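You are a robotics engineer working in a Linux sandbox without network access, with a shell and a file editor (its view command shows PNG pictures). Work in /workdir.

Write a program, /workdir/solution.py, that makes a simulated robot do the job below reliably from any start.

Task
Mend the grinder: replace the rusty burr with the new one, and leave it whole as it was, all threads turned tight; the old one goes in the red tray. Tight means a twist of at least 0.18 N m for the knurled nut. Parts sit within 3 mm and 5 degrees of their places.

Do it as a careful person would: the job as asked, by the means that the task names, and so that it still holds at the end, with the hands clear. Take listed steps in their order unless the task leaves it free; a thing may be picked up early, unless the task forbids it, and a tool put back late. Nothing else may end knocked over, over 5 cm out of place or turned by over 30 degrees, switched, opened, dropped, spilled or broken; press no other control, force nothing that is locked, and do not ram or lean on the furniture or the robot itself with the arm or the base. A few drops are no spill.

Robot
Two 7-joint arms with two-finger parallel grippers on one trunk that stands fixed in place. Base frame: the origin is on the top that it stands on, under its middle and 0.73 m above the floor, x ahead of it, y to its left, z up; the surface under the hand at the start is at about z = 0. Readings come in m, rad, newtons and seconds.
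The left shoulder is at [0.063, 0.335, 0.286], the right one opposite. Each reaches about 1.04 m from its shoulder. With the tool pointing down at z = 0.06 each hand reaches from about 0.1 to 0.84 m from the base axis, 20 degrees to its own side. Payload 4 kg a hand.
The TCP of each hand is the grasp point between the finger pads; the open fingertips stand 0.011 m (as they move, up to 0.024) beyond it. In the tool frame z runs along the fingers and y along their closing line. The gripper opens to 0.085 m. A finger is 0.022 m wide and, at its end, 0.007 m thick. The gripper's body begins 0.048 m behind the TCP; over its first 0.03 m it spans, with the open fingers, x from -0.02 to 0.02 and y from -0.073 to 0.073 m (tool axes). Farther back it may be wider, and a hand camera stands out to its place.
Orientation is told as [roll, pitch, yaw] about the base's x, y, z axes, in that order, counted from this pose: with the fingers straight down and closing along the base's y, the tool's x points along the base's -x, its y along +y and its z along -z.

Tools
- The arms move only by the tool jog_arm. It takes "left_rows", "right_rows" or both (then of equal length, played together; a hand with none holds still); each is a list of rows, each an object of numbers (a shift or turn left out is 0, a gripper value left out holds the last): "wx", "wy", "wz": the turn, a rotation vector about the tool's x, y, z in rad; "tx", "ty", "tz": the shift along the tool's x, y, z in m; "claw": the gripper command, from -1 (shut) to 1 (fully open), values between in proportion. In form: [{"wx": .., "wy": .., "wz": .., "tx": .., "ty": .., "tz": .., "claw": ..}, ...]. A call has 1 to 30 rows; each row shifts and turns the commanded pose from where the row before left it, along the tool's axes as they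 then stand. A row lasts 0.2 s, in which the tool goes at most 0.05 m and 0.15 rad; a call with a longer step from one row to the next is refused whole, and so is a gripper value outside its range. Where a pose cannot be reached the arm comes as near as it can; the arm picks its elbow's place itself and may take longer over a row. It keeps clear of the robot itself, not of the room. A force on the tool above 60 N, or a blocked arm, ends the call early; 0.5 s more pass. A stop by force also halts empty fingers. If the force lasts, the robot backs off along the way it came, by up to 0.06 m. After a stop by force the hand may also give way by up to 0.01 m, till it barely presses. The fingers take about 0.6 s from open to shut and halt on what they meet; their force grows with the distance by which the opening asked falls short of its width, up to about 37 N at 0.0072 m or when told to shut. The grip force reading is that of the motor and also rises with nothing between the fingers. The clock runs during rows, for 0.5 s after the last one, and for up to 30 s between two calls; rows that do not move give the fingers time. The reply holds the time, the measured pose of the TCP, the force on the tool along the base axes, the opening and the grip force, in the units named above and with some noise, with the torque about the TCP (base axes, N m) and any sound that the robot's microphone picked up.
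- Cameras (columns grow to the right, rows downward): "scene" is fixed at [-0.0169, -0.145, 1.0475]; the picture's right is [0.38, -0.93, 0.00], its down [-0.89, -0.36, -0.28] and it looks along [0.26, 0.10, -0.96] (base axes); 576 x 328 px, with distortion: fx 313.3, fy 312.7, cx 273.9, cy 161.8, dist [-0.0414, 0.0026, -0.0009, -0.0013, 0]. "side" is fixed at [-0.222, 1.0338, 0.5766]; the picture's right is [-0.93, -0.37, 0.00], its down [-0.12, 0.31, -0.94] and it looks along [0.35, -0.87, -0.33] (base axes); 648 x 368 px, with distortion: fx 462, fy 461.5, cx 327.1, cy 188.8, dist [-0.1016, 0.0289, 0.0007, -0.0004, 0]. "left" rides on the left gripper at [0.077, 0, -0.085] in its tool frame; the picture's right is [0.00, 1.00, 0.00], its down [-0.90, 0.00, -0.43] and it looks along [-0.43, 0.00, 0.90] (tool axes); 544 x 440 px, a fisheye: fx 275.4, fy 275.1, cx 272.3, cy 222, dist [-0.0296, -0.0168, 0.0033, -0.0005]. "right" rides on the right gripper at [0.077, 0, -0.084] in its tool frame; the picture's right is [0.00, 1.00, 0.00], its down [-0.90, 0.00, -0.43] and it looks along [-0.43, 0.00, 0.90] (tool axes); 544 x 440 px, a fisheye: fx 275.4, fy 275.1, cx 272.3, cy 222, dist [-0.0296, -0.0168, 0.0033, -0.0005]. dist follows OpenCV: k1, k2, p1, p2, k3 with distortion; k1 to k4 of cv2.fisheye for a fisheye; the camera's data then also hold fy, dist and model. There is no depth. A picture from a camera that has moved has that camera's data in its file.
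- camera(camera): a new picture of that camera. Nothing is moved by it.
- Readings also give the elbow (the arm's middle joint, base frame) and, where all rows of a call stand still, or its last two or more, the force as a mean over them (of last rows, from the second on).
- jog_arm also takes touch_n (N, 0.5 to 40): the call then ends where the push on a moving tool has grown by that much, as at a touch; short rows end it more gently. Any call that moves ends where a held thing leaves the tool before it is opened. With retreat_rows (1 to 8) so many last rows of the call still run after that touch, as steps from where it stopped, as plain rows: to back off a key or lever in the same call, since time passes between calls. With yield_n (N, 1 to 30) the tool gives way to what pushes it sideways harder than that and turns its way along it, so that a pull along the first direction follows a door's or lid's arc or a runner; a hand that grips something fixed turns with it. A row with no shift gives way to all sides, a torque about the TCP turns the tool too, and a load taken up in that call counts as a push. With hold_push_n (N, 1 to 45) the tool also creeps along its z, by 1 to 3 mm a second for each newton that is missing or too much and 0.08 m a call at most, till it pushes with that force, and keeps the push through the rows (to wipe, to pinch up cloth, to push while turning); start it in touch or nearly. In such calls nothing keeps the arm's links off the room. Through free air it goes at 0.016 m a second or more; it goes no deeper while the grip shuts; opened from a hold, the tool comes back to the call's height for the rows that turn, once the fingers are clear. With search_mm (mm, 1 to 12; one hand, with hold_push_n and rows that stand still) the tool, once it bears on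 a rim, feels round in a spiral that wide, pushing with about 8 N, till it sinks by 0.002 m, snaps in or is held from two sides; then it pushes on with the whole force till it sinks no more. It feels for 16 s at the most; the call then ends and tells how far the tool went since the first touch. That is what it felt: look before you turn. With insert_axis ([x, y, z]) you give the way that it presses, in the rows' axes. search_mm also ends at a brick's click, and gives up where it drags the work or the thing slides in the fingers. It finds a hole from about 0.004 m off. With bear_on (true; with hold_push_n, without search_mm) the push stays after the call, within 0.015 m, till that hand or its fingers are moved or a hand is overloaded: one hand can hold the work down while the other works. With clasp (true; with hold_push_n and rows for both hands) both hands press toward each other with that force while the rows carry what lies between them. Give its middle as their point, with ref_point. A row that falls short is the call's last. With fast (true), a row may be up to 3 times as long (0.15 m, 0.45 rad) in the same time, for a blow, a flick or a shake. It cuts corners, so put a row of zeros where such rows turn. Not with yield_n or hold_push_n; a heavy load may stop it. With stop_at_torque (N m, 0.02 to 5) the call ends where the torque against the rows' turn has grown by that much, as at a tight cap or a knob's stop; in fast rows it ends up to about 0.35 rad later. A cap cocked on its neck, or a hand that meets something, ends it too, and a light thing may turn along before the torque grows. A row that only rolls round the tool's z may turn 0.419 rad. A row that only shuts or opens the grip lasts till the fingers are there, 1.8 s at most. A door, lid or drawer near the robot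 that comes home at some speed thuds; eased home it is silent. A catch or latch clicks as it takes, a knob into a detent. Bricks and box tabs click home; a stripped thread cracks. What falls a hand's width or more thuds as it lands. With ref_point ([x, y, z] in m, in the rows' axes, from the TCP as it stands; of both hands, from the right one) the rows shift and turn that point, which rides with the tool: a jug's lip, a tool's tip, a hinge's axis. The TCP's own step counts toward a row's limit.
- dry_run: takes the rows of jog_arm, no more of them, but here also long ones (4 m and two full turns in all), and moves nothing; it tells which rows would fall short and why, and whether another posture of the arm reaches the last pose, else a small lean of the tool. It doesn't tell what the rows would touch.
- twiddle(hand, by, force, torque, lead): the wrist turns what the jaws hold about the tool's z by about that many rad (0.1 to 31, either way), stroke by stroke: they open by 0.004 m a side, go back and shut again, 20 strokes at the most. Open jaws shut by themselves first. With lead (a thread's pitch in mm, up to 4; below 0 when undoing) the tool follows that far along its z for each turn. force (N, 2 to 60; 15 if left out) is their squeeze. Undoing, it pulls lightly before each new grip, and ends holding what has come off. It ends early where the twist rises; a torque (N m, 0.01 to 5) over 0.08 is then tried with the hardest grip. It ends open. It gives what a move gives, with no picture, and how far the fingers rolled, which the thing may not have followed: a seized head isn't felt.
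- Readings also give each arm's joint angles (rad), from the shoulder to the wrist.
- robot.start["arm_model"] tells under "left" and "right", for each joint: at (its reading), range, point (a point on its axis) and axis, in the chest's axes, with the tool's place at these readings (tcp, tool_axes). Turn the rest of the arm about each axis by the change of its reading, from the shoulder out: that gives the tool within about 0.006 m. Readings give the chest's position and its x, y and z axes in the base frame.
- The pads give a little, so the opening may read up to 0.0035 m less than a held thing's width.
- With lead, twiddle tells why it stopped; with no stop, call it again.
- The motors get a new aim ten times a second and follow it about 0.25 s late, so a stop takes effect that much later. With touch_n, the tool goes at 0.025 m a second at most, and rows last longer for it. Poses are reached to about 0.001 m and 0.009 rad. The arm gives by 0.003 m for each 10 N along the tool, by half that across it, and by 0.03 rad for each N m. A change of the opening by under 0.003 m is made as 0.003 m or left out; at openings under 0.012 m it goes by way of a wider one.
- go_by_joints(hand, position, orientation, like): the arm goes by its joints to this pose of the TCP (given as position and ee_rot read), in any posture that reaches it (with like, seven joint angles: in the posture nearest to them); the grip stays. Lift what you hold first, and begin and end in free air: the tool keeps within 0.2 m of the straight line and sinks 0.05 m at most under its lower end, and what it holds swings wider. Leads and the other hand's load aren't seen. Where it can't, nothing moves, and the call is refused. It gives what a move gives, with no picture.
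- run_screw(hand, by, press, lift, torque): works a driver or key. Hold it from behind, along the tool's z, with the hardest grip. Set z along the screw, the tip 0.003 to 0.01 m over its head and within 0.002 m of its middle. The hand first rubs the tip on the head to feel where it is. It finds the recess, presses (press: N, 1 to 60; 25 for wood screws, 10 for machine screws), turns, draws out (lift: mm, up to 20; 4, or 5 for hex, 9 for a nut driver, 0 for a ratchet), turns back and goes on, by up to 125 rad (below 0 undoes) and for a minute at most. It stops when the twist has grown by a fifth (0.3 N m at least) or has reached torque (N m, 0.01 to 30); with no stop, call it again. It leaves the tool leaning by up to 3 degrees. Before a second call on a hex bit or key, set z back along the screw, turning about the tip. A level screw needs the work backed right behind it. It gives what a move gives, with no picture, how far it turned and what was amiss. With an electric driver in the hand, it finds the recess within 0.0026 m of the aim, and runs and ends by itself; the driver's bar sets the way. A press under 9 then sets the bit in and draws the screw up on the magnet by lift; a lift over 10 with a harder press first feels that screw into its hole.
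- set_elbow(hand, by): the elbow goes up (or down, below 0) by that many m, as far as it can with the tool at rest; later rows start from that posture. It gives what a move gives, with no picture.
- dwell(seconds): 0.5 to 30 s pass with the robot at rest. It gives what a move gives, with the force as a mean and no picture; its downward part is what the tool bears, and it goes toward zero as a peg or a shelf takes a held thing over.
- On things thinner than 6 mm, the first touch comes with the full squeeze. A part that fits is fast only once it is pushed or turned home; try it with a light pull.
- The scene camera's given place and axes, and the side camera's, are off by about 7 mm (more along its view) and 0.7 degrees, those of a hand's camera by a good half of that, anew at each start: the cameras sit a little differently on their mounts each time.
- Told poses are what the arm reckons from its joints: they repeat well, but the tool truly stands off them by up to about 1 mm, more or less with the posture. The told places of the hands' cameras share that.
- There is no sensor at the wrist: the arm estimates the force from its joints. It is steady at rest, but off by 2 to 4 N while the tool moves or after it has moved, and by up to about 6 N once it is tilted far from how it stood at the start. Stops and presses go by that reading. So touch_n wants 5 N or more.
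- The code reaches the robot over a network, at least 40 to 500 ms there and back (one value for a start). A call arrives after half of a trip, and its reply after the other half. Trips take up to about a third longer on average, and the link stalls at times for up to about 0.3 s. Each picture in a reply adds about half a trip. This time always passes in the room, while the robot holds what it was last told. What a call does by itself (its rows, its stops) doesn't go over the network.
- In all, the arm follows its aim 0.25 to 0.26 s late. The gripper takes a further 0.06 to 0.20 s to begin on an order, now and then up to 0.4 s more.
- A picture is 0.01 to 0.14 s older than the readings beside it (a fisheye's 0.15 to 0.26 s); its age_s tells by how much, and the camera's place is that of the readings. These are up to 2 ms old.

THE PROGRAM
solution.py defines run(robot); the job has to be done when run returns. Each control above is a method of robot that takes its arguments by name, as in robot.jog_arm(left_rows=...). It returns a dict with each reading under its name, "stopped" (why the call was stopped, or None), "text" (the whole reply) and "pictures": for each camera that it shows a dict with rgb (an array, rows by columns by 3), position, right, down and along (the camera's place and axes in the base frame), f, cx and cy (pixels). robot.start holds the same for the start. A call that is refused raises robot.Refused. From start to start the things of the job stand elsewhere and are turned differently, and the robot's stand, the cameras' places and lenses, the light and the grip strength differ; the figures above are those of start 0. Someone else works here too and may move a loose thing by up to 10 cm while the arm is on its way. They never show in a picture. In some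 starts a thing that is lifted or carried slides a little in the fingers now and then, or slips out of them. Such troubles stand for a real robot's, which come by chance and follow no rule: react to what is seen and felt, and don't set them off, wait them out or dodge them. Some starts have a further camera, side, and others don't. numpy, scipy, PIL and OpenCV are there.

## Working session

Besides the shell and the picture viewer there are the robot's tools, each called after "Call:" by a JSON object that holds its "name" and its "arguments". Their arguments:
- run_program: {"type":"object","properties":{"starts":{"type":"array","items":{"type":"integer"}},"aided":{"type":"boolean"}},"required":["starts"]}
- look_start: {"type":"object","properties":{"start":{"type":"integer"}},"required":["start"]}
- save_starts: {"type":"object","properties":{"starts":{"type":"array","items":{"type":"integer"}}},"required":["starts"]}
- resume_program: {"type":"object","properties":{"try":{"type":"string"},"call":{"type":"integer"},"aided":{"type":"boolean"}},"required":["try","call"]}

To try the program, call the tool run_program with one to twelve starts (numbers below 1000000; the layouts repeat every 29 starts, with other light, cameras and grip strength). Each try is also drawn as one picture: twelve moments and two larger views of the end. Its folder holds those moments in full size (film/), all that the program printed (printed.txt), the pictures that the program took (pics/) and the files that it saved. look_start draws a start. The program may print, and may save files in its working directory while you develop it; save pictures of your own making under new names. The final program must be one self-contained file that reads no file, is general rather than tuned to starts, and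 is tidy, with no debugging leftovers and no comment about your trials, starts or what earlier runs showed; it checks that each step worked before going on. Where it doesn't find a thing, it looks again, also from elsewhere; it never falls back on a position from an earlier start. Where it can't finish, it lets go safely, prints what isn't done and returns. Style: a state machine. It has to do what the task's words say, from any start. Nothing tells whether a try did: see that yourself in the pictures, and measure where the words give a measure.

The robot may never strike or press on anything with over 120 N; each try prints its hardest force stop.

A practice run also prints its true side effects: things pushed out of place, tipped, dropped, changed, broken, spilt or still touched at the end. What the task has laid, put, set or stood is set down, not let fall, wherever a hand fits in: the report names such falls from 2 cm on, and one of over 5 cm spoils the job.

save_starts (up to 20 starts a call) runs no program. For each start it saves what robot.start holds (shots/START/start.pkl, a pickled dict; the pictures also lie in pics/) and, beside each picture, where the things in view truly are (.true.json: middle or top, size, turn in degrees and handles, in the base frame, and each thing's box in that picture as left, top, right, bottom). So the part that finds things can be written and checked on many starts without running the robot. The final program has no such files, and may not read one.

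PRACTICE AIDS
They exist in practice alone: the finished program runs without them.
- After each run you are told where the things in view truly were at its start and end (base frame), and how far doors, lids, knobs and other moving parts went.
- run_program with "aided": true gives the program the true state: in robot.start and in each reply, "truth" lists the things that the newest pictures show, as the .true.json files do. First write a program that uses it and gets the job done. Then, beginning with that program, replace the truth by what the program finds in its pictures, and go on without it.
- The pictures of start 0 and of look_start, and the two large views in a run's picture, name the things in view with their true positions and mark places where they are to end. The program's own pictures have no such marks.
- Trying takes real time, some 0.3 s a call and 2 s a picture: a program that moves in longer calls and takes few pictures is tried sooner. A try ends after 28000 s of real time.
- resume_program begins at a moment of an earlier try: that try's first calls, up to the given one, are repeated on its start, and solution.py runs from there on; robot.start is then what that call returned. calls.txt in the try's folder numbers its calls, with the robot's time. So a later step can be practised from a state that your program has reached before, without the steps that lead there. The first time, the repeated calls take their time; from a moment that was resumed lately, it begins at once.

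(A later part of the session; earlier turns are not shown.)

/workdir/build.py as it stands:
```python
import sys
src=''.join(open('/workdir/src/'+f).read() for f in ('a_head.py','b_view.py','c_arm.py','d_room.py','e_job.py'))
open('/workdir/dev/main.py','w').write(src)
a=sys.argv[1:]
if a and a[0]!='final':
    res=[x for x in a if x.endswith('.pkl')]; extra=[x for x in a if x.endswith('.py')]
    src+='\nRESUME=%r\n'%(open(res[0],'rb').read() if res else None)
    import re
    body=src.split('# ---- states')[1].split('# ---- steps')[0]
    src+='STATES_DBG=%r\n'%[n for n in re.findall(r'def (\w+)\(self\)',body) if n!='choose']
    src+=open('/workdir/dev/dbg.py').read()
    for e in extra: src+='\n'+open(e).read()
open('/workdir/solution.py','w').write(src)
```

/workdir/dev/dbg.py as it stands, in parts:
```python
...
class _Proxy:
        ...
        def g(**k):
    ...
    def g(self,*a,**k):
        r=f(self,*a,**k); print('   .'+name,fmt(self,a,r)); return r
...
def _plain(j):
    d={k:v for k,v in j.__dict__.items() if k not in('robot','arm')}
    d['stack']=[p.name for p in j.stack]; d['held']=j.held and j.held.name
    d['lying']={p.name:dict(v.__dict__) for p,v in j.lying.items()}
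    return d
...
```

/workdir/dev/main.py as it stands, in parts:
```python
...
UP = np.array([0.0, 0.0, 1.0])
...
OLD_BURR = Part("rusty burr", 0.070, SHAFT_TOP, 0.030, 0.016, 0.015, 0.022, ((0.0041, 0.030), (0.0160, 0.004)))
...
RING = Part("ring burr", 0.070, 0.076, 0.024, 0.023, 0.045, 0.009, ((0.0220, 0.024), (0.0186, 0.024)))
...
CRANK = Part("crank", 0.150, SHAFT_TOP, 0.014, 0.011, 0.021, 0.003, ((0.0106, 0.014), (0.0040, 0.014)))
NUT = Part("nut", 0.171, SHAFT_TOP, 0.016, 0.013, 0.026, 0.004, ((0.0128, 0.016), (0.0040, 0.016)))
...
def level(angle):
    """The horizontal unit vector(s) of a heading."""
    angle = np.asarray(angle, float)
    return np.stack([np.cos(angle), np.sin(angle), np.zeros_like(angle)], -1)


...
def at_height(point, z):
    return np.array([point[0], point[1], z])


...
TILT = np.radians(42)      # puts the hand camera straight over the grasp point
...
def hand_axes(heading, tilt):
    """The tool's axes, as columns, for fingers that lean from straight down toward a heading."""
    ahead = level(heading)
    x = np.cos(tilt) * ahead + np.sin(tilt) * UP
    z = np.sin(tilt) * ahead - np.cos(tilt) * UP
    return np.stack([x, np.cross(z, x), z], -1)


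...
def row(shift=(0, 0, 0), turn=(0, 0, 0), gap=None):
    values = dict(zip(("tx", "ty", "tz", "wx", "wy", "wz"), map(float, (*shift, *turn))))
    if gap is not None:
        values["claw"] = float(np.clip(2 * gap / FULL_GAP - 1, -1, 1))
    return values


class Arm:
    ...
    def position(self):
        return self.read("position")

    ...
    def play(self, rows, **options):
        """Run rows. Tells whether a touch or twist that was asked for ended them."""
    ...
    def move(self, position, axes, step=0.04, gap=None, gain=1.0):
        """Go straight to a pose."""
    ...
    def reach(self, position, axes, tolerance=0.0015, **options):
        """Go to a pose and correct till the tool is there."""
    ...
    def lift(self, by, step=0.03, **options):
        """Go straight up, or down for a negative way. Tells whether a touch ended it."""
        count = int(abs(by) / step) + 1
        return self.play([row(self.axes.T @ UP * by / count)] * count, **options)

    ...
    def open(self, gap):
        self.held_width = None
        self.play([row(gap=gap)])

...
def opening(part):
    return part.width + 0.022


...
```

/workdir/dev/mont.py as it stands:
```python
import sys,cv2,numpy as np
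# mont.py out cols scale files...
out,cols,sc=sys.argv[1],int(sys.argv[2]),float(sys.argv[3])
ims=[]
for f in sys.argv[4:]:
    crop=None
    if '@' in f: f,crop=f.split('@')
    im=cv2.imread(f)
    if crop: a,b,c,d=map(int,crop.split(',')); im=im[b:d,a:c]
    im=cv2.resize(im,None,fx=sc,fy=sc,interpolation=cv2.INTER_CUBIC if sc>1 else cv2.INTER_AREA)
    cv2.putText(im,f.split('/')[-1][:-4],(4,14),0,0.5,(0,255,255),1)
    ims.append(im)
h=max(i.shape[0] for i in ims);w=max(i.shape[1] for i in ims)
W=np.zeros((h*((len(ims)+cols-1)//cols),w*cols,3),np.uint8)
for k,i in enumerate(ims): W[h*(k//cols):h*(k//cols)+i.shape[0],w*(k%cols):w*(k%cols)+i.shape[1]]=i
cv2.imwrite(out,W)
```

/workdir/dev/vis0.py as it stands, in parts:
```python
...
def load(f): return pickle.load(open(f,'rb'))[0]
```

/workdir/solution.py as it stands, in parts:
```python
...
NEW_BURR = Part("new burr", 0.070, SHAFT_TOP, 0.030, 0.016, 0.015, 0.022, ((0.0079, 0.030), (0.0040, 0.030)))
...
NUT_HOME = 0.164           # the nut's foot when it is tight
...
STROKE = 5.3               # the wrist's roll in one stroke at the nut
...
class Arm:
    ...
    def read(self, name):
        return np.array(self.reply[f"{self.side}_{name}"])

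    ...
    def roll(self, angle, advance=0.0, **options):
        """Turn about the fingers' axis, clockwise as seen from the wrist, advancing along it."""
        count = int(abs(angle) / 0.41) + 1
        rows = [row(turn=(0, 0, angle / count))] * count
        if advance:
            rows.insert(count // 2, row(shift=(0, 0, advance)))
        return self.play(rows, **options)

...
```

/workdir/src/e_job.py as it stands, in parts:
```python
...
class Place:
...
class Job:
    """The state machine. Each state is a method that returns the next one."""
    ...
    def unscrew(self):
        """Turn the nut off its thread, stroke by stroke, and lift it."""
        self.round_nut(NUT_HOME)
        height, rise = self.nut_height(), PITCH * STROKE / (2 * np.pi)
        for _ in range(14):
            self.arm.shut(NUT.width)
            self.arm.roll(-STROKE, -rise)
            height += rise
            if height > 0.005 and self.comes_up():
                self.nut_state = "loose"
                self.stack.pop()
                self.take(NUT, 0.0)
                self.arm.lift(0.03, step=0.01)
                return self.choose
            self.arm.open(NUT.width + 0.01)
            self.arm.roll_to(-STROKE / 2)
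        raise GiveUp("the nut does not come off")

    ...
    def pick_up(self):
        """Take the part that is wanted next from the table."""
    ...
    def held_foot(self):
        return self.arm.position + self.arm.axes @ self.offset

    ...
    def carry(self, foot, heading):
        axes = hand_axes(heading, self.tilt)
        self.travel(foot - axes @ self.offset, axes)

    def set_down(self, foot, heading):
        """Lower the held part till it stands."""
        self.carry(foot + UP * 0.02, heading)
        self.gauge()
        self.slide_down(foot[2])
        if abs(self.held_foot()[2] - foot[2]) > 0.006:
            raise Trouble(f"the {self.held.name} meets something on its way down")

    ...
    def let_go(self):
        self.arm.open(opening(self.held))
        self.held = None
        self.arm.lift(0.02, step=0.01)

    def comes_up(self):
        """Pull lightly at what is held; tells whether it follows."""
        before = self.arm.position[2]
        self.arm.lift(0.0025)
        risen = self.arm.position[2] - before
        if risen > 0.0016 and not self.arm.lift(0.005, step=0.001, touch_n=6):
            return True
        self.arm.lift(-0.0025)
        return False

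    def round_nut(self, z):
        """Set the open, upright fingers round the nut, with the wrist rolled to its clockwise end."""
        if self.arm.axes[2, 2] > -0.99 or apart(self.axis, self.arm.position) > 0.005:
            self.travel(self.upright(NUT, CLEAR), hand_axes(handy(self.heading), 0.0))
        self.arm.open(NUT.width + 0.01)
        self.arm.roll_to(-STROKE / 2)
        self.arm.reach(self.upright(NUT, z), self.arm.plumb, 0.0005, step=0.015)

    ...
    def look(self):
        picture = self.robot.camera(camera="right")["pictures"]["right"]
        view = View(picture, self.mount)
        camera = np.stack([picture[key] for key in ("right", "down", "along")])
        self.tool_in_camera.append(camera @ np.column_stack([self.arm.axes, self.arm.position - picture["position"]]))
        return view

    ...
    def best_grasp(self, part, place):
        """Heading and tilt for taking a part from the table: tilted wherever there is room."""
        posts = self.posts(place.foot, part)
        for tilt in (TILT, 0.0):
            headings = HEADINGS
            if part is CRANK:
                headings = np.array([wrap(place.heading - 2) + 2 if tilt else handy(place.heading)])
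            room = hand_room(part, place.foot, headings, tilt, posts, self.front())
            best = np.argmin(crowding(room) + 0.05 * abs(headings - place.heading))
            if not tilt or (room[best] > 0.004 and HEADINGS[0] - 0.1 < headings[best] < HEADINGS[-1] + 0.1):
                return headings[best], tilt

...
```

View /tmp/m.png

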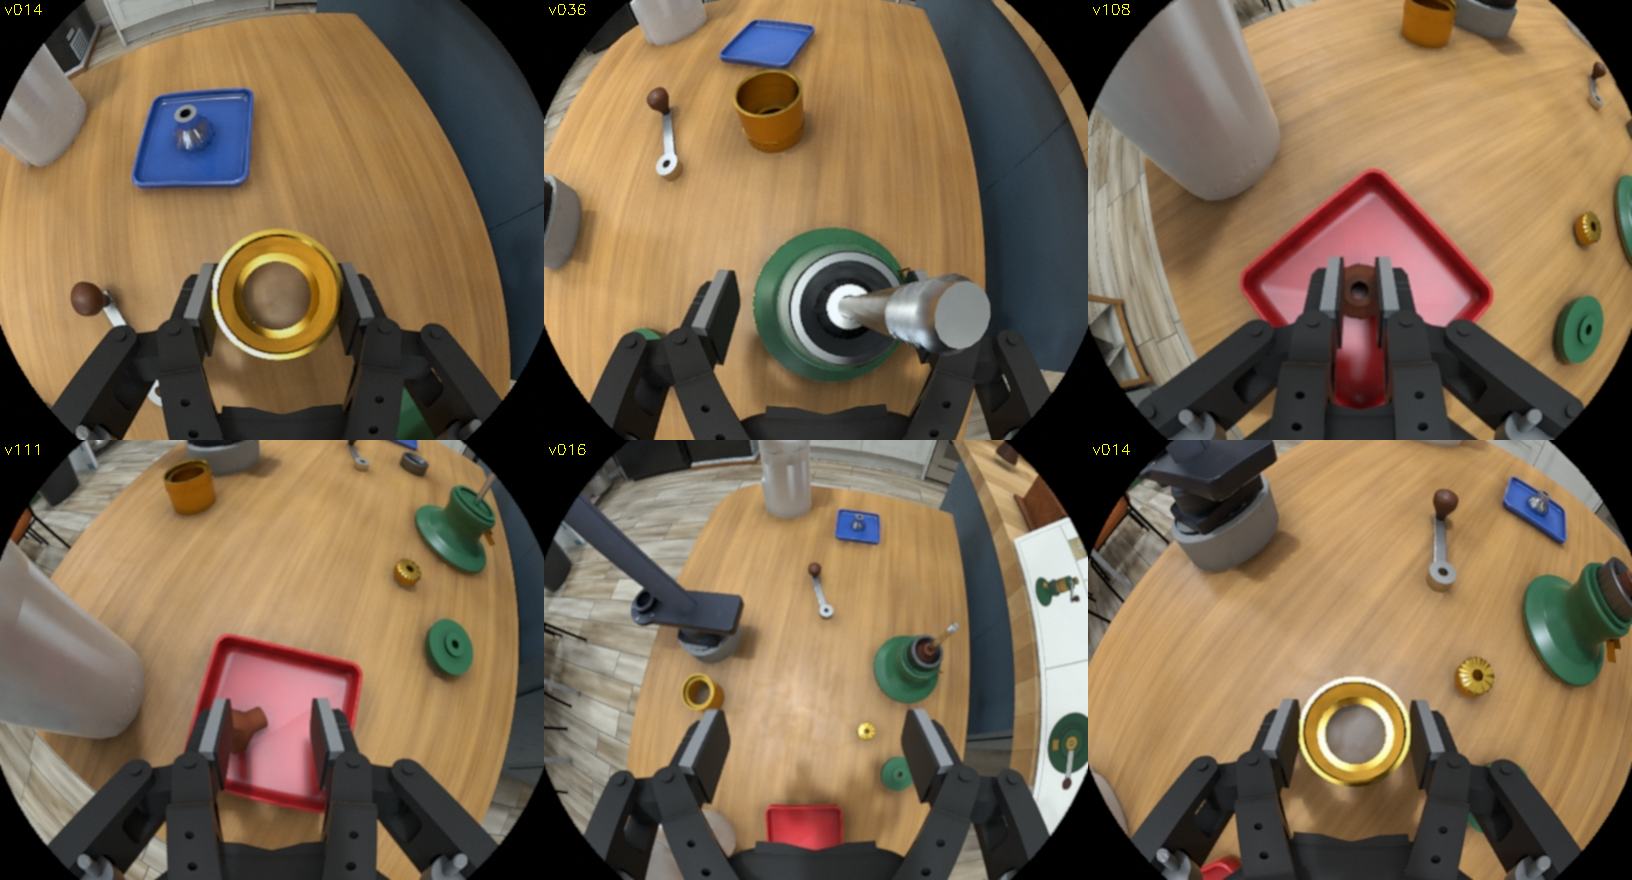

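```bash
cd /workdir && python - <<'E'
import pickle
for f in ('runs/011_start11/v111.pkl','runs/011_start11/v016.pkl'):
    P,R,T,S=pickle.load(open(f,'rb'))
    for t in T:
        if any(k in t['name'] for k in('burr','hopper','nut','grinder crank')): print(t)
print(R.keys()); print(R['text'][-700:])
E
grep -rn -i "dry_" runs/*/printed.txt runs/*/calls.txt | head -5 | cut -c1-400; grep -h "out of reach" runs/011_start6/printed.txt | head -1 | cut -c130-600; ls dev
```

```text
{'name': 'new burr', 'centre': [0.214, 0.282, 0.019], 'size': [0.033, 0.031, 0.03], 'yaw': -87.0, 'tilt': 0, 'foot_top_z': [0.004, 0.034]}
{'name': 'ring burr', 'centre': [0.256, 0.145, 0.012], 'size': [0.046, 0.045, 0.024], 'yaw': 67.0, 'tilt': 0, 'foot_top_z': [0.0, 0.024]}
{'name': 'brass hopper', 'centre': [0.021, -0.104, 0.025], 'size': [0.053, 0.053, 0.05], 'yaw': -1.0, 'tilt': 180, 'foot_top_z': [0.0, 0.05]}
{'name': 'hopper lid', 'centre': [0.329, -0.169, 0.01], 'size': [0.053, 0.053, 0.019], 'yaw': 88.0, 'tilt': 0, 'foot_top_z': [0.0, 0.019]}
{'name': 'grinder crank', 'centre': [0.165, 0.103, 0.02], 'size': [0.097, 0.023, 0.04], 'yaw': 115.0, 'tilt': 0, 'foot_top_z': [0.0, 0.04]}
{'name': 'knurled nut', 'centre': [0.269, -0.111, 0.008], 'size': [0.027, 0.026, 0.016], 'yaw': -72.0, 'tilt': 0, 'foot_top_z': [0.0, 0.016]}
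{'name': 'rusty burr', 'centre': [0.191, -0.299, 0.016], 'size': [0.033, 0.031, 0.03], 'yaw': 155.0, 'tilt': 110, 'foot_top_z': [-0.01, 0.043]}
{'name': 'new burr', 'centre': [0.214, 0.282, 0.019], 'size': [0.033, 0.031, 0.03], 'yaw': -87.0, 'tilt': 0, 'foot_top_z': [0.004, 0.034]}
{'name': 'ring burr', 'centre': [0.324, -0.004, 0.082], 'size': [0.046, 0.045, 0.024], 'yaw': 93.0, 'tilt': 0, 'foot_top_z': [0.07, 0.094]}
{'name': 'brass hopper', 'centre': [0.021, -0.104, 0.025], 'size': [0.053, 0.053, 0.05], 'yaw': -1.0, 'tilt': 180, 'foot_top_z': [0.0, 0.05]}
{'name': 'hopper lid', 'centre': [0.329, -0.169, 0.01], 'size': [0.053, 0.053, 0.019], 'yaw': 88.0, 'tilt': 0, 'foot_top_z': [0.0, 0.019]}
{'name': 'grinder crank', 'centre': [0.165, 0.103, 0.02], 'size': [0.097, 0.023, 0.04], 'yaw': 115.0, 'tilt': 0, 'foot_top_z': [0.0, 0.04]}
{'name': 'knurled nut', 'centre': [0.269, -0.111, 0.008], 'size': [0.027, 0.026, 0.016], 'yaw': -72.0, 'tilt': 0, 'foot_top_z': [0.0, 0.016]}
{'name': 'rusty burr', 'centre': [0.324, -0.004, 0.085], 'size': [0.033, 0.031, 0.03], 'yaw': 93.0, 'tilt': 0, 'foot_top_z': [0.07, 0.1]}
dict_keys(['stopped', 'text', 'time_s', 'left_position', 'left_ee_rot', 'left_contact_force', 'left_ft_torque', 'left_finger_gap', 'left_finger_force', 'left_joint angles', 'left_elbow', 'right_position', 'right_ee_rot', 'right_contact_force', 'right_ft_torque', 'right_finger_gap', 'right_finger_force', 'right_joint angles', 'right_elbow', "right joints allow a turn about the tool's z of", 'chest position', 'chest axes'])
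tact_force: [0.4, 0.9, 0.0]
left_ft_torque: [-0.3, -0.15, 0.0]
left_finger_gap: 0.0852
left_finger_force: 0.1
left_joint angles: [1.213, -0.443, 1.066, 1.559, 0.394, 1.791, 3.039]
left_elbow: [0.007, 0.497, 0.6681]
right_position: [0.2002, -0.1396, 0.3003]
right_ee_rot: [0.005, 0.733, -1.389]
right_contact_force: [2.2, 2.6, -0.3]
right_ft_torque: [-0.23, 0.21, 0.27]
right_finger_gap: 0.08
right_finger_force: 0.1
right_joint angles: [-0.122, -0.215, -0.03, 2.344, -0.733, 1.326, 2.145]
right_elbow: [-0.03, -0.3239, 0.697]
right joints allow a turn about the tool's z of: [5.411, -1.047]
chest position: [-0.0, -0.0001, 0.286]
chest axes: [[1.0, -0.0001, 0.0], [0.0001, 1.0, 0.0], [0.0, 0.0, 1.0]]
,approached as far as the arm can: row 8 (row 8: joint 4 at its end (1 is at the shoulder); short by 0.011 m and 0.0 rad)
base.py
dbg.py
e1.py
e2.py
e3.py
e4.py
e5.py
e6.py
geo.py
main.py
mont.py
p1.py
vis0.py
```

```bash
cd /workdir && python - <<'E'
import pickle,numpy as np
S=pickle.load(open('shots/0/start.pkl','rb'))
m=S['arm_model']['right']
for k,v in m.items():
    if isinstance(v,list) and v and isinstance(v[0],dict):
        for j in v: print(j)
    else: print(k,v)
E
grep -n "^== " runs/011_start7/printed.txt | head -14; ls runs/011_start7 | grep job | head -5; ls runs/011_start7 | grep -v -E "^(v|job)[0-9]"
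```

```text
at [0.55152, 0.12008, -0.0651, 1.29957, 0.0089, 1.72316, 2.52706]
range [[-3.05433, 3.05433], [-2.19911, 2.19911], [-3.05433, 3.05433], [0.03491, 2.53073], [-3.05433, 3.05433], [-2.04204, 2.04204], [-3.05433, 3.05433]]
point [[0.06, -0.33, -0.1283], [0.0628, -0.3346, 0.0], [0.0876, -0.3268, 0.2089], [0.1054, -0.3084, 0.4178], [0.27, -0.1843, 0.4493], [0.3554, -0.1237, 0.4653], [0.3553, -0.1238, 0.2978]]
axis [[0.0, 0.0, 1.0], [-0.524, 0.8517, 0.0], [-0.1021, -0.0628, -0.9928], [-0.5779, 0.816, 0.0078], [-0.8074, -0.5704, -0.1508], [-0.5769, 0.8168, -0.0011], [0.0001, 0.0014, 1.0]]
slides [False, False, False, False, False, False, False]
tcp [0.3553, -0.124, 0.1558]
tool_axes [[-1.0, -0.0003, 0.0001], [-0.0003, 1.0, -0.0014], [-0.0001, -0.0014, -1.0]]
1:== survey held=None top=nut call 0
6:== calibrate held=None top=nut call 2
39:== unscrew held=None top=nut call 18
87:== put_aside held=nut top=crank call 64
100:== take_off held=None top=crank call 73
112:== put_aside held=crank top=lid call 84
124:== take_off held=None top=lid call 92
136:== put_aside held=lid top=hopper call 102
148:== take_off held=None top=hopper call 110
160:== put_aside held=hopper top=ring burr call 120
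172:== take_off held=None top=ring burr call 128
183:== put_aside held=ring burr top=rusty burr call 137
195:== take_off held=None top=rusty burr call 145
207:== discard held=rusty burr top=None call 155
job0000.pkl
job0002.pkl
job0018.pkl
job0064.pkl
job0073.pkl
calls.txt
film
film.png
pics
printed.txt
solution.py
```

```bash
cd /workdir && cat > dev/p2.py <<'E'
NAMES={'nut':'knurled nut','crank':'grinder crank','lid':'hopper lid','hopper':'brass hopper','ring burr':'ring burr','rusty burr':'rusty burr','new burr':'new burr'}
W=np.array([0.27,-0.17,0.0]); H=np.radians(100)
def truth_of(job,part):
    o=job.robot._r.camera(camera='right')
    for t in o['truth']:
        if t['name']==NAMES[part.name]: return t
def photos(job,part,c,label):
    arm=job.arm; arm.open(0.085)
    for z,dh,off in ((0.10,0,0),(0.2,0.6,0.02),(0.10,-0.5,0.05)):
        arm.move(at_height(c,z)-off*level(H+dh),hand_axes(H+dh,TILT)); job.robot.state=f'{part.name}|{label}'; job.look()
def tips(part): return np.sqrt(0.0571 ** 2 - (part.width / 2 - 0.005) ** 2) - 0.0325
def tip_over(job,part,t):
    arm=job.arm; c=np.array(t['centre']); a=level(H); lying=40<t['tilt']<140
    th0=np.radians(-5 if (lying and 'burr' in part.name and part is not RING) else -22); th1=np.radians(68)
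    if lying:
        s=job.sign
        T=at_height(c+a*(-part.height/2+(part.hold if s>0 else 0.004)+0.0102),max(0.0061,part.radius-0.014))
        if th0>-0.2: T[2]=0.0035
    else: T=at_height(c,(part.hold if t['tilt']<40 else 0.004)+0.0041)
    A=hand_axes(H,th0); g=T-A[:,2]*tips(part)
    arm.move(at_height(g,0.10),A,gap=max(opening(part),2*part.radius+0.015)); arm.reach(g+UP*0.02,A); arm.lift(g[2]-arm.position[2],step=0.005,touch_n=12)
    arm.play([row(gap=0.0)]); arm.play([row()]*2); arm.held_width=arm.gap
    arm.lift(0.05,step=0.015)
    B=hand_axes(H,th1); arm.move(at_height(W,0.085),B)
    job.look()
    arm.lift(-0.035,step=0.01,touch_n=6) or arm.lift(-0.045,step=0.002,touch_n=5)
    print('PUT z',arm.position[2],'pick z',g[2]); job.look()
    arm.open(min(0.085,arm.gap+0.025)); arm.lift(0.06,step=0.015)
_put=Job.put_aside
def probe(self):
    part=self.held; arm=self.arm
    if part is NUT:
        for rows in ([row((0,0,0.02))],[row((0,0,0.02)),row((0.9,0,0))],[row(turn=(0,0,3.0)),row(turn=(0,0,3.0))]):
            o=self.robot._r.dry_run(right_rows=rows); print('DRY',{k:v for k,v in o.items() if not k.startswith(('left_','right_','chest','truth','pictures'))})
    self.set_down(W,H); self.let_go(); photos(self,part,W,'up')
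    self.sign=-1
    for k in range(4 if part is not CRANK else 0):
        t=truth_of(self,part); print('TRUTH',t)
        if t is None: break
        if k and t['tilt']<20: break
        self.sign=1 if t['tilt']>40 and (k==3 or getattr(self,'was',0)>140) else -1
        self.was=t['tilt']
        tip_over(self,part,t)
        t=truth_of(self,part); print('TRUTH after',t)
        photos(self,part,np.array(t['centre']) if t else W,f"{t and t['tilt']}|{k}")
    t=truth_of(self,part); print('TRUTH end',t)
    # clear it away with a grasp from above
    c=np.array(t['centre']) if part is not CRANK else W; A=hand_axes(H,0.0)
    arm.move(at_height(c,0.10),A,gap=0.085); arm.reach(at_height(c,0.004+tips(part)),A); arm.play([row(gap=0.0)]); arm.play([row()]*2)
    arm.lift(0.07); self.k=getattr(self,'k',0)+1
    spot={1:(0.14,0.02),2:(0.13,0.10),3:(0.36,0.20),4:(0.37,0.29),5:(0.28,0.20),6:(0.28,0.30)}[self.k]
    arm.lift(0.15); arm.move(np.array([*spot,0.24]),A); arm.reach(np.array([*spot,0.008+tips(part)]),A); arm.open(0.08); arm.lift(0.2)
    if part is OLD_BURR: return None
    return self.choose
Job.put_aside=probe; Job.discard=probe
E
python build.py dbg dev/p2.py runs/011_start7/job0064.pkl; tail -n +60 runs/011_start7/calls.txt | head -8 | cut -c1-150
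```

```text
60 133.7 s jog_arm
61 138.6 s jog_arm
62 139.5 s jog_arm
63 141.4 s jog_arm
64 142.9 s jog_arm
65 145.9 s jog_arm
66 147.8 s jog_arm
67 149.7 s jog_arm
```

Call:
{"name": "resume_program", "arguments": {"try": "011_start7", "call": 64, "aided": true}}

```text
start 7: the program crashed; ended at 316 s after 123 calls; force stops 0; side effects: none; picture: runs/012_start7/film.png
truly, at the start (base frame, m): iron spice grinder middle [0.252, 0.036, 0.089], turned 93.0 degrees; new burr middle [0.183, 0.282, 0.019], turned -82.0 degrees; ring burr middle [0.252, 0.036, 0.082], turned 93.0 degrees; brass hopper middle [0.252, 0.036, 0.112], turned 93.0 degrees; hopper lid middle [0.252, 0.036, 0.14], turned 93.0 degrees; grinder crank middle [0.25, 0.074, 0.17], turned 93.0 degrees; knurled nut middle [0.252, 0.036, 0.172], turned 93.0 degrees; scrap top [0.206, -0.289, 0.004], turned -92.0 degrees; coffee mill drawer middle [0.59, 0.243, 0.214], slid to -0.0 (shut 0.0, open 0.07); coffee mill middle [0.59, 0.27, 0.253], turned 0.0 degrees; coffee mill crank middle [0.648, 0.27, 0.358], turned to -0.0 degrees (shut 0.0, open 360.0); grinder leaflet middle [0.557, -0.025, 0.303], turned -90.0 degrees; sponge middle [0.72, 0.17, 0.186], turned 170.0 degrees; pepper mill crank middle [0.585, 0.51, 0.314], turned to 0.0 degrees (shut 0.0, open 360.0); pepper mill middle [0.55, 0.51, 0.23], turned 0.0 degrees; blue spares dish middle [0.183, 0.282, 0.006], turned -82.0 degrees
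truly, at the end (base frame, m): iron spice grinder middle [0.252, 0.036, 0.089], turned 94.0 degrees; new burr middle [0.183, 0.282, 0.019], turned -82.0 degrees; ring burr middle [0.253, 0.036, 0.082], turned 94.0 degrees; brass hopper middle [0.253, 0.036, 0.112], turned 94.0 degrees; hopper lid middle [0.253, 0.036, 0.141], turned 94.0 degrees; grinder crank middle [0.25, 0.074, 0.168], turned 94.0 degrees; knurled nut middle [0.14, 0.019, 0.008], turned -98.0 degrees; scrap top [0.206, -0.289, 0.004], turned -92.0 degrees; pepper mill crank middle [0.585, 0.51, 0.314], turned to 0.0 degrees (shut 0.0, open 360.0); pepper mill middle [0.55, 0.51, 0.23], turned 0.0 degrees; blue spares dish middle [0.183, 0.282, 0.006], turned -82.0 degrees; red tray middle [0.206, -0.289, 0.011], turned -92.0 degrees; coffee mill crank middle [0.648, 0.27, 0.358], turned to -0.0 degrees (shut 0.0, open 360.0); coffee mill middle [0.59, 0.27, 0.253], turned 0.0 degrees; grinder leaflet middle [0.557, -0.025, 0.303], turned -90.0 degrees; coffee mill drawer middle [0.59, 0.243, 0.214], slid to -0.0 (shut 0.0, open 0.07)
truly, parts that move: coffee mill drawer slides from 0 (shut) to 70 (open) mm: -0 at the start, -0 to -0 on the way, -0 at the end; coffee mill crank turns from 0 (shut) to 360 (open) degrees: -0 at the start, -0 to -0 on the way, -0 at the end; pepper mill crank turns from 0 (shut) to 360 (open) degrees: 0 at the start, 0 to 0 on the way, 0 at the end
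22
  #97 295s 6  [281.0,-167.8,199.8] [0.5,41.9,-45.5] F[-0.5,-1.0,-3.5] Tz0.1 g84.9 q[-0.8,1.3,-1.7,1.2]
  #98 v023
  #99 297s 9  [261.9,-191.7,133.7] [-0.6,41.9,-87.9] F[-0.8,1.0,-2.1] Tz0.01 g84.9 q[-1.2,1.1,-1.5,0.6] >>right hand out of reach,approached as far as the arm can: row 6 (row 6: joint 4 at its end (1 is at the shoulder); short by 0.009 m and 0.087 rad)
  #100 v024
TRUTH end {'name': 'knurled nut', 'centre': [0.267, -0.154, 0.008], 'size': [0.027, 0.026, 0.016], 'yaw': -97.0, 'tilt': 0, 'foot_top_z': [0.0, 0.016]}
  #101 300s 7  [267.5,-153.5,99.8] [-0.1,-0.1,-80.2] F[-1.4,-0.7,-3.0] Tz0.17 g84.9 q[-0.1,0.6,-1.2,0.1]
  #102 301s 3  [267.0,-153.5,27.5] [0.3,0.0,-79.8] F[-0.8,-1.5,-1.1] Tz0.09 g84.9 q[0.1,0.7,-0.8,-0.2]
  #103 303s 1  [267.2,-153.5,27.6] [0.4,0.0,-79.8] F[-0.7,-1.3,-0.8] Tz0.1 g26.7 q[0.1,0.7,-0.8,-0.2]
  #104 304s 2  [267.2,-153.5,27.6] [0.4,0.0,-79.8] F[-0.6,-1.3,-0.9] Tz0.1 g26.7 q[0.1,0.7,-0.8,-0.2]
  #105 305s 3  [267.8,-154.0,98.2] [0.4,0.1,-79.8] F[-0.9,-0.5,-2.9] Tz0.04 g26.7 q[-0.1,0.6,-1.1,0.1]
  #106 307s 6  [267.6,-154.1,248.0] [0.3,0.0,-79.8] F[-1.8,-0.7,-2.1] Tz0.04 g26.7 q[-0.6,0.4,-1.7,0.5]
  #107 309s 7  [140.2,21.0,239.3] [0.0,0.3,-79.9] F[0.5,-0.5,-2.3] Tz0.16 g26.7 q[0.5,0.4,-1.2,-0.1]
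  #108 311s 7  [140.3,17.9,33.0] [-0.1,-0.2,-80.3] F[-0.9,-0.3,-2.6] Tz0.06 g26.7 q[0.8,0.8,-0.7,-0.5]
  #109 312s 2  [139.8,20.3,31.5] [-0.2,-0.2,-79.9] F[-0.6,-1.4,-2.9] Tz0.12 g26.7 q[0.8,0.8,-0.7,-0.5]
  #110 314s 1  [139.9,20.3,32.3] [-0.1,-0.2,-79.9] F[-0.5,-1.0,-2.7] Tz0.07 g80.0 q[0.8,0.8,-0.8,-0.5]
  #111 316s 7  [139.1,19.1,232.4] [0.0,0.1,-79.9] F[0.1,0.3,-2.0] Tz0.02 g80.0 q[0.5,0.4,-1.2,-0.1]
== take_off held=None top=crank call 111
Traceback (most recent call last):
  File "solution.py", line 1094, in run
    _run(_Proxy(robot))
    ~~~~^^^^^^^^^^^^^^^
  File "solution.py", line 1015, in run
    job.run()
    ~~~~~~~^^
  File "solution.py", line 463, in run
    state = state()
  File "solution.py", line 1075, in g
    _pk.dump({k:v for k,v in _plain(self).items()},open(f'job{self.robot.calls:04d}.pkl','wb'))
    ~~~~~~~~^^^^^^^^^^^^^^^^^^^^^^^^^^^^^^^^^^^^^^^^^^^^^^^^^^^^^^^^^^^^^^^^^^^^^^^^^^^^^^^^^^^
_pickle.PicklingError: Can't pickle <class '<run_path>.Job'>: import of module '<run_path>' failed
```

```bash
cd /workdir; grep -E "^(DRY|TRUTH after|PUT)|out of reach" runs/012_start7/printed.txt | sed -E "s/'size.*'yaw/'yaw/" | cut -c1-420; python dev/mont.py /tmp/m.png 5 1 $(for i in 002 005 006 007 009 012 014 017 019 022; do echo runs/012_start7/v$i.png@172,200,372,380; done)
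```

```text
DRY {'stopped': None, 'text': 'every row is in reach', 'every row is in reach': ''}
DRY {'stopped': None, 'text': 'every row is in reach', 'every row is in reach': ''}
DRY {'stopped': None, 'text': 'every row is in reach', 'every row is in reach': ''}
  #15 166s 9  [262.7,-206.9,131.5] [-0.3,42.4,-89.0] F[-0.1,1.1,-0.5] Tz0.09 g85.3 q[-1.1,0.7,-1.0,2.1] >>right hand out of reach,approached as far as the arm can: row 6 (row 6: joint 4 at its end (1 is at the shoulder); short by 0.007 m and 0.07 rad)
PUT z 0.0218 pick z 0.030386534890640172
TRUTH after {'name': 'knurled nut', 'centre': [0.265, -0.148, 0.013], 'yaw': -170.0, 'tilt': 90, 'foot_top_z': [-0.004, 0.03]}
  #36 200s 9  [259.8,-183.6,135.1] [-0.2,41.9,-86.7] F[-1.0,-1.5,-1.1] Tz0.04 g85.3 q[-1.1,1.0,-1.5,0.8] >>right hand out of reach,approached as far as the arm can: row 6 (row 6: joint 4 at its end (1 is at the shoulder); short by 0.011 m and 0.105 rad)
PUT z 0.0233 pick z 0.028386534890640174
TRUTH after {'name': 'knurled nut', 'centre': [0.268, -0.155, 0.008], 'yaw': 118.0, 'tilt': 180, 'foot_top_z': [0.0, 0.016]}
  #57 232s 9  [262.6,-192.7,133.3] [-0.1,42.0,-87.8] F[-0.1,0.6,-1.2] Tz0.07 g85.3 q[-1.2,1.1,-1.5,0.7] >>right hand out of reach,approached as far as the arm can: row 6 (row 6: joint 4 at its end (1 is at the shoulder); short by 0.009 m and 0.087 rad)
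PUT z 0.0221 pick z 0.030386534890640172
TRUTH after {'name': 'knurled nut', 'centre': [0.265, -0.148, 0.013], 'yaw': -170.0, 'tilt': 90, 'foot_top_z': [-0.004, 0.03]}
  #78 265s 9  [260.5,-184.3,134.8] [-0.2,41.7,-86.9] F[-0.3,-0.1,-1.6] Tz0.22 g85.3 q[-1.1,1.1,-1.5,0.6] >>right hand out of reach,approached as far as the arm can: row 6 (row 6: joint 4 at its end (1 is at the shoulder); short by 0.011 m and 0.105 rad)
PUT z 0.0238 pick z 0.028386534890640174
TRUTH after {'name': 'knurled nut', 'centre': [0.267, -0.154, 0.008], 'yaw': -97.0, 'tilt': 0, 'foot_top_z': [0.0, 0.016]}
  #99 297s 9  [261.9,-191.7,133.7] [-0.6,41.9,-87.9] F[-0.8,1.0,-2.1] Tz0.01 g84.9 q[-1.2,1.1,-1.5,0.6] >>right hand out of reach,approached as far as the arm can: row 6 (row 6: joint 4 at its end (1 is at the shoulder); short by 0.009 m and 0.087 rad)
```

View /tmp/m.png

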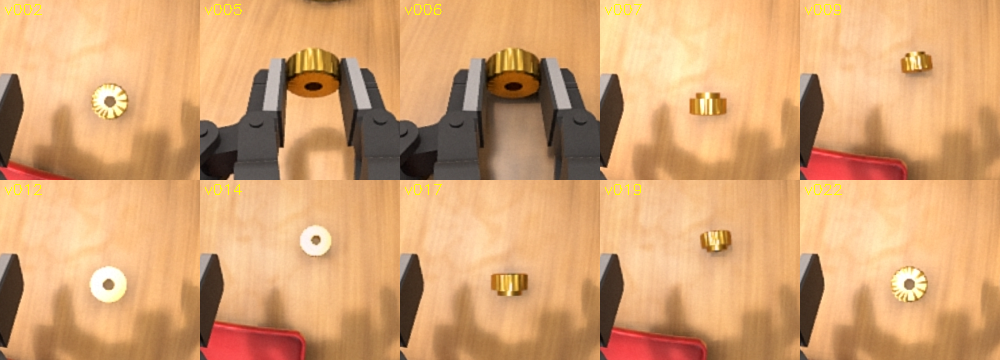

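```bash
cd /workdir && sed -i "s/if k not in('robot','arm')}/if k not in('robot','arm') and not callable(v)}/" dev/dbg.py && python - <<'E'
s=open('dev/p2.py').read()
s=s.replace("""    for z,dh,off in ((0.10,0,0),(0.2,0.6,0.02),(0.10,-0.5,0.05)):
        arm.move(at_height(c,z)-off*level(H+dh),hand_axes(H+dh,TILT));""","""    for z,dh,off,tl in ((0.10,0,0,TILT),(0.2,0.4,0.02,TILT),(0.09,0.3,-0.03,0.0)):
        arm.move(at_height(c,z)-off*level(H+dh),hand_axes(H+dh,tl));""")
s=s.replace("W=np.array([0.27,-0.17,0.0])","W=np.array([0.29,-0.16,0.0])")
a=s.index("    if part is NUT:"); b=s.index("    self.set_down(W,H)")
s=s[:a]+"""    if part is CRANK:
        self.set_down(np.array([0.13,0.07,0]),np.radians(90)); self.lying[part]=Place(at_height(self.held_foot(),0),np.radians(90)); self.let_go(); return self.choose
"""+s[b:]
s=s.replace("for k in range(4 if part is not CRANK else 0):","for k in range({'rusty burr':1,'new burr':4}.get(part.name,4)):")
s=s.replace("self.sign=1 if t['tilt']>40 and (k==3 or getattr(self,'was',0)>140) else -1\n        self.was=t['tilt']\n        tip_over(self,part,t)",
"""self.sign=1 if t['tilt']>40 and k==3 else -1
        global H
        if part is NEW_BURR and k==1: H=H+np.pi; self.sign=1; arm.lift(0.1); arm.roll(-1.6); arm.roll(-1.0)
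        tip_over(self,part,t)""")
s=s.replace("B=hand_axes(H,th1); arm.move","H0=np.radians(100)\n    if H>3.5: arm.lift(0.04); arm.move(at_height(W,0.11),hand_axes(3.3,0.0)); arm.move(at_height(W,0.11),hand_axes(H0,0.0))\n    globals()['H']=H0\n    B=hand_axes(H0,th1); arm.move")
s=s.replace("        global H\n","").replace("H=H+np.pi;","globals()['H']=H+np.pi;")
s=s.replace("spot={1:(0.14,0.02),2:(0.13,0.10),3:(0.36,0.20),4:(0.37,0.29),5:(0.28,0.20),6:(0.28,0.30)}[self.k]","spot={1:(0.14,0.0),2:(0.37,0.20),3:(0.37,0.28),4:(0.37,0.35),5:(0.21,-0.28),6:(0.37,-0.33)}[self.k]")
s=s.replace("""    if part is OLD_BURR: return None
    return self.choose""","""    if part is OLD_BURR:
        self.discarded=True; return self.choose
    if part is NEW_BURR:
        self.wanted=lambda: CRANK; self.pick_up(); self.carry(W+UP*0.2,H); mode=int(self.axis[1]*1e3+500)%3 if 0 else MODE(self)
        if mode==0: arm.move(at_height(W,0.07),Rotation.from_rotvec(level(H)*1.1).as_matrix()@hand_axes(H,TILT))
        if mode==1: arm.move(at_height(W,0.07),hand_axes(H,-0.5))
        if mode==2: arm.move(at_height(W,0.15),Rotation.from_rotvec(level(H)*-0.9).as_matrix()@hand_axes(H,1.2))
        arm.open(0.085); arm.lift(0.1); arm.move(at_height(W,0.25),hand_axes(H,TILT)); t=truth_of(self,CRANK); print('TRUTH crank',mode,t)
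        if t: photos(self,CRANK,np.array(t['centre']),f"{t['tilt']}|x")
        return None
    return self.choose
def MODE(j): return 0 if j.axis[1]<0.02 else 1 if j.axis[1]<0.04 else 2""")
s=s.replace("Job.put_aside=probe;","Job.fit=probe; Job.put_aside=probe;")
open('dev/p2.py','w').write(s)
E
sed -i 's/        risen = self.arm.position\[2\] - before\n//' src/e_job.py; python - <<'E'
p='/workdir/src/e_job.py'; s=open(p).read()
a=s.index("        before = self.arm.position[2]\n"); b=s.index("    def round_nut")
s=s[:a]+'''        before = self.arm.position[2]
        if not self.arm.lift(0.007, step=0.0007, touch_n=6):
            return True
        self.arm.lift(before - self.arm.position[2])
        return False

'''+s[b:]
s=s.replace("""            self.arm.roll(-STROKE, -rise)
            height += rise
            if height > 0.005 and self.comes_up():""","""            self.arm.roll(-STROKE, -min(rise, max(NUT.seat - NUT_HOME - height, 0.0)))
            height += rise
            if height > NUT.seat - NUT_HOME - 0.0005 and self.comes_up():""")
open(p,'w').write(s)
E
python build.py dbg dev/p2.py; python -c "import ast;ast.parse(open('solution.py').read())"; sed -n 30,70p dev/p2.py | cut -c1-140 | head -30
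```

```text
    print('PUT z',arm.position[2],'pick z',g[2]); job.look()
    arm.open(min(0.085,arm.gap+0.025)); arm.lift(0.06,step=0.015)
_put=Job.put_aside
def probe(self):
    part=self.held; arm=self.arm
    if part is CRANK:
        self.set_down(np.array([0.13,0.07,0]),np.radians(90)); self.lying[part]=Place(at_height(self.held_foot(),0),np.radians(90)); self.le
    self.set_down(W,H); self.let_go(); photos(self,part,W,'up')
    self.sign=-1
    for k in range({'rusty burr':1,'new burr':4}.get(part.name,4)):
        t=truth_of(self,part); print('TRUTH',t)
        if t is None: break
        if k and t['tilt']<20: break
        self.sign=1 if t['tilt']>40 and k==3 else -1
        if part is NEW_BURR and k==1: globals()['H']=H+np.pi; self.sign=1; arm.lift(0.1); arm.roll(-1.6); arm.roll(-1.0)
        tip_over(self,part,t)
        t=truth_of(self,part); print('TRUTH after',t)
        photos(self,part,np.array(t['centre']) if t else W,f"{t and t['tilt']}|{k}")
    t=truth_of(self,part); print('TRUTH end',t)
    # clear it away with a grasp from above
    c=np.array(t['centre']) if part is not CRANK else W; A=hand_axes(H,0.0)
    arm.move(at_height(c,0.10),A,gap=0.085); arm.reach(at_height(c,0.004+tips(part)),A); arm.play([row(gap=0.0)]); arm.play([row()]*2)
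    arm.lift(0.07); self.k=getattr(self,'k',0)+1
    spot={1:(0.14,0.0),2:(0.37,0.20),3:(0.37,0.28),4:(0.37,0.35),5:(0.21,-0.28),6:(0.37,-0.33)}[self.k]
    arm.lift(0.15); arm.move(np.array([*spot,0.24]),A); arm.reach(np.array([*spot,0.008+tips(part)]),A); arm.open(0.08); arm.lift(0.2)
    if part is OLD_BURR:
        self.discarded=True; return self.choose
    if part is NEW_BURR:
        self.wanted=lambda: CRANK; self.pick_up(); self.carry(W+UP*0.2,H); mode=int(self.axis[1]*1e3+500)%3 if 0 else MODE(self)
        if mode==0: arm.move(at_height(W,0.07),Rotation.from_rotvec(level(H)*1.1).as_matrix()@hand_axes(H,TILT))
```

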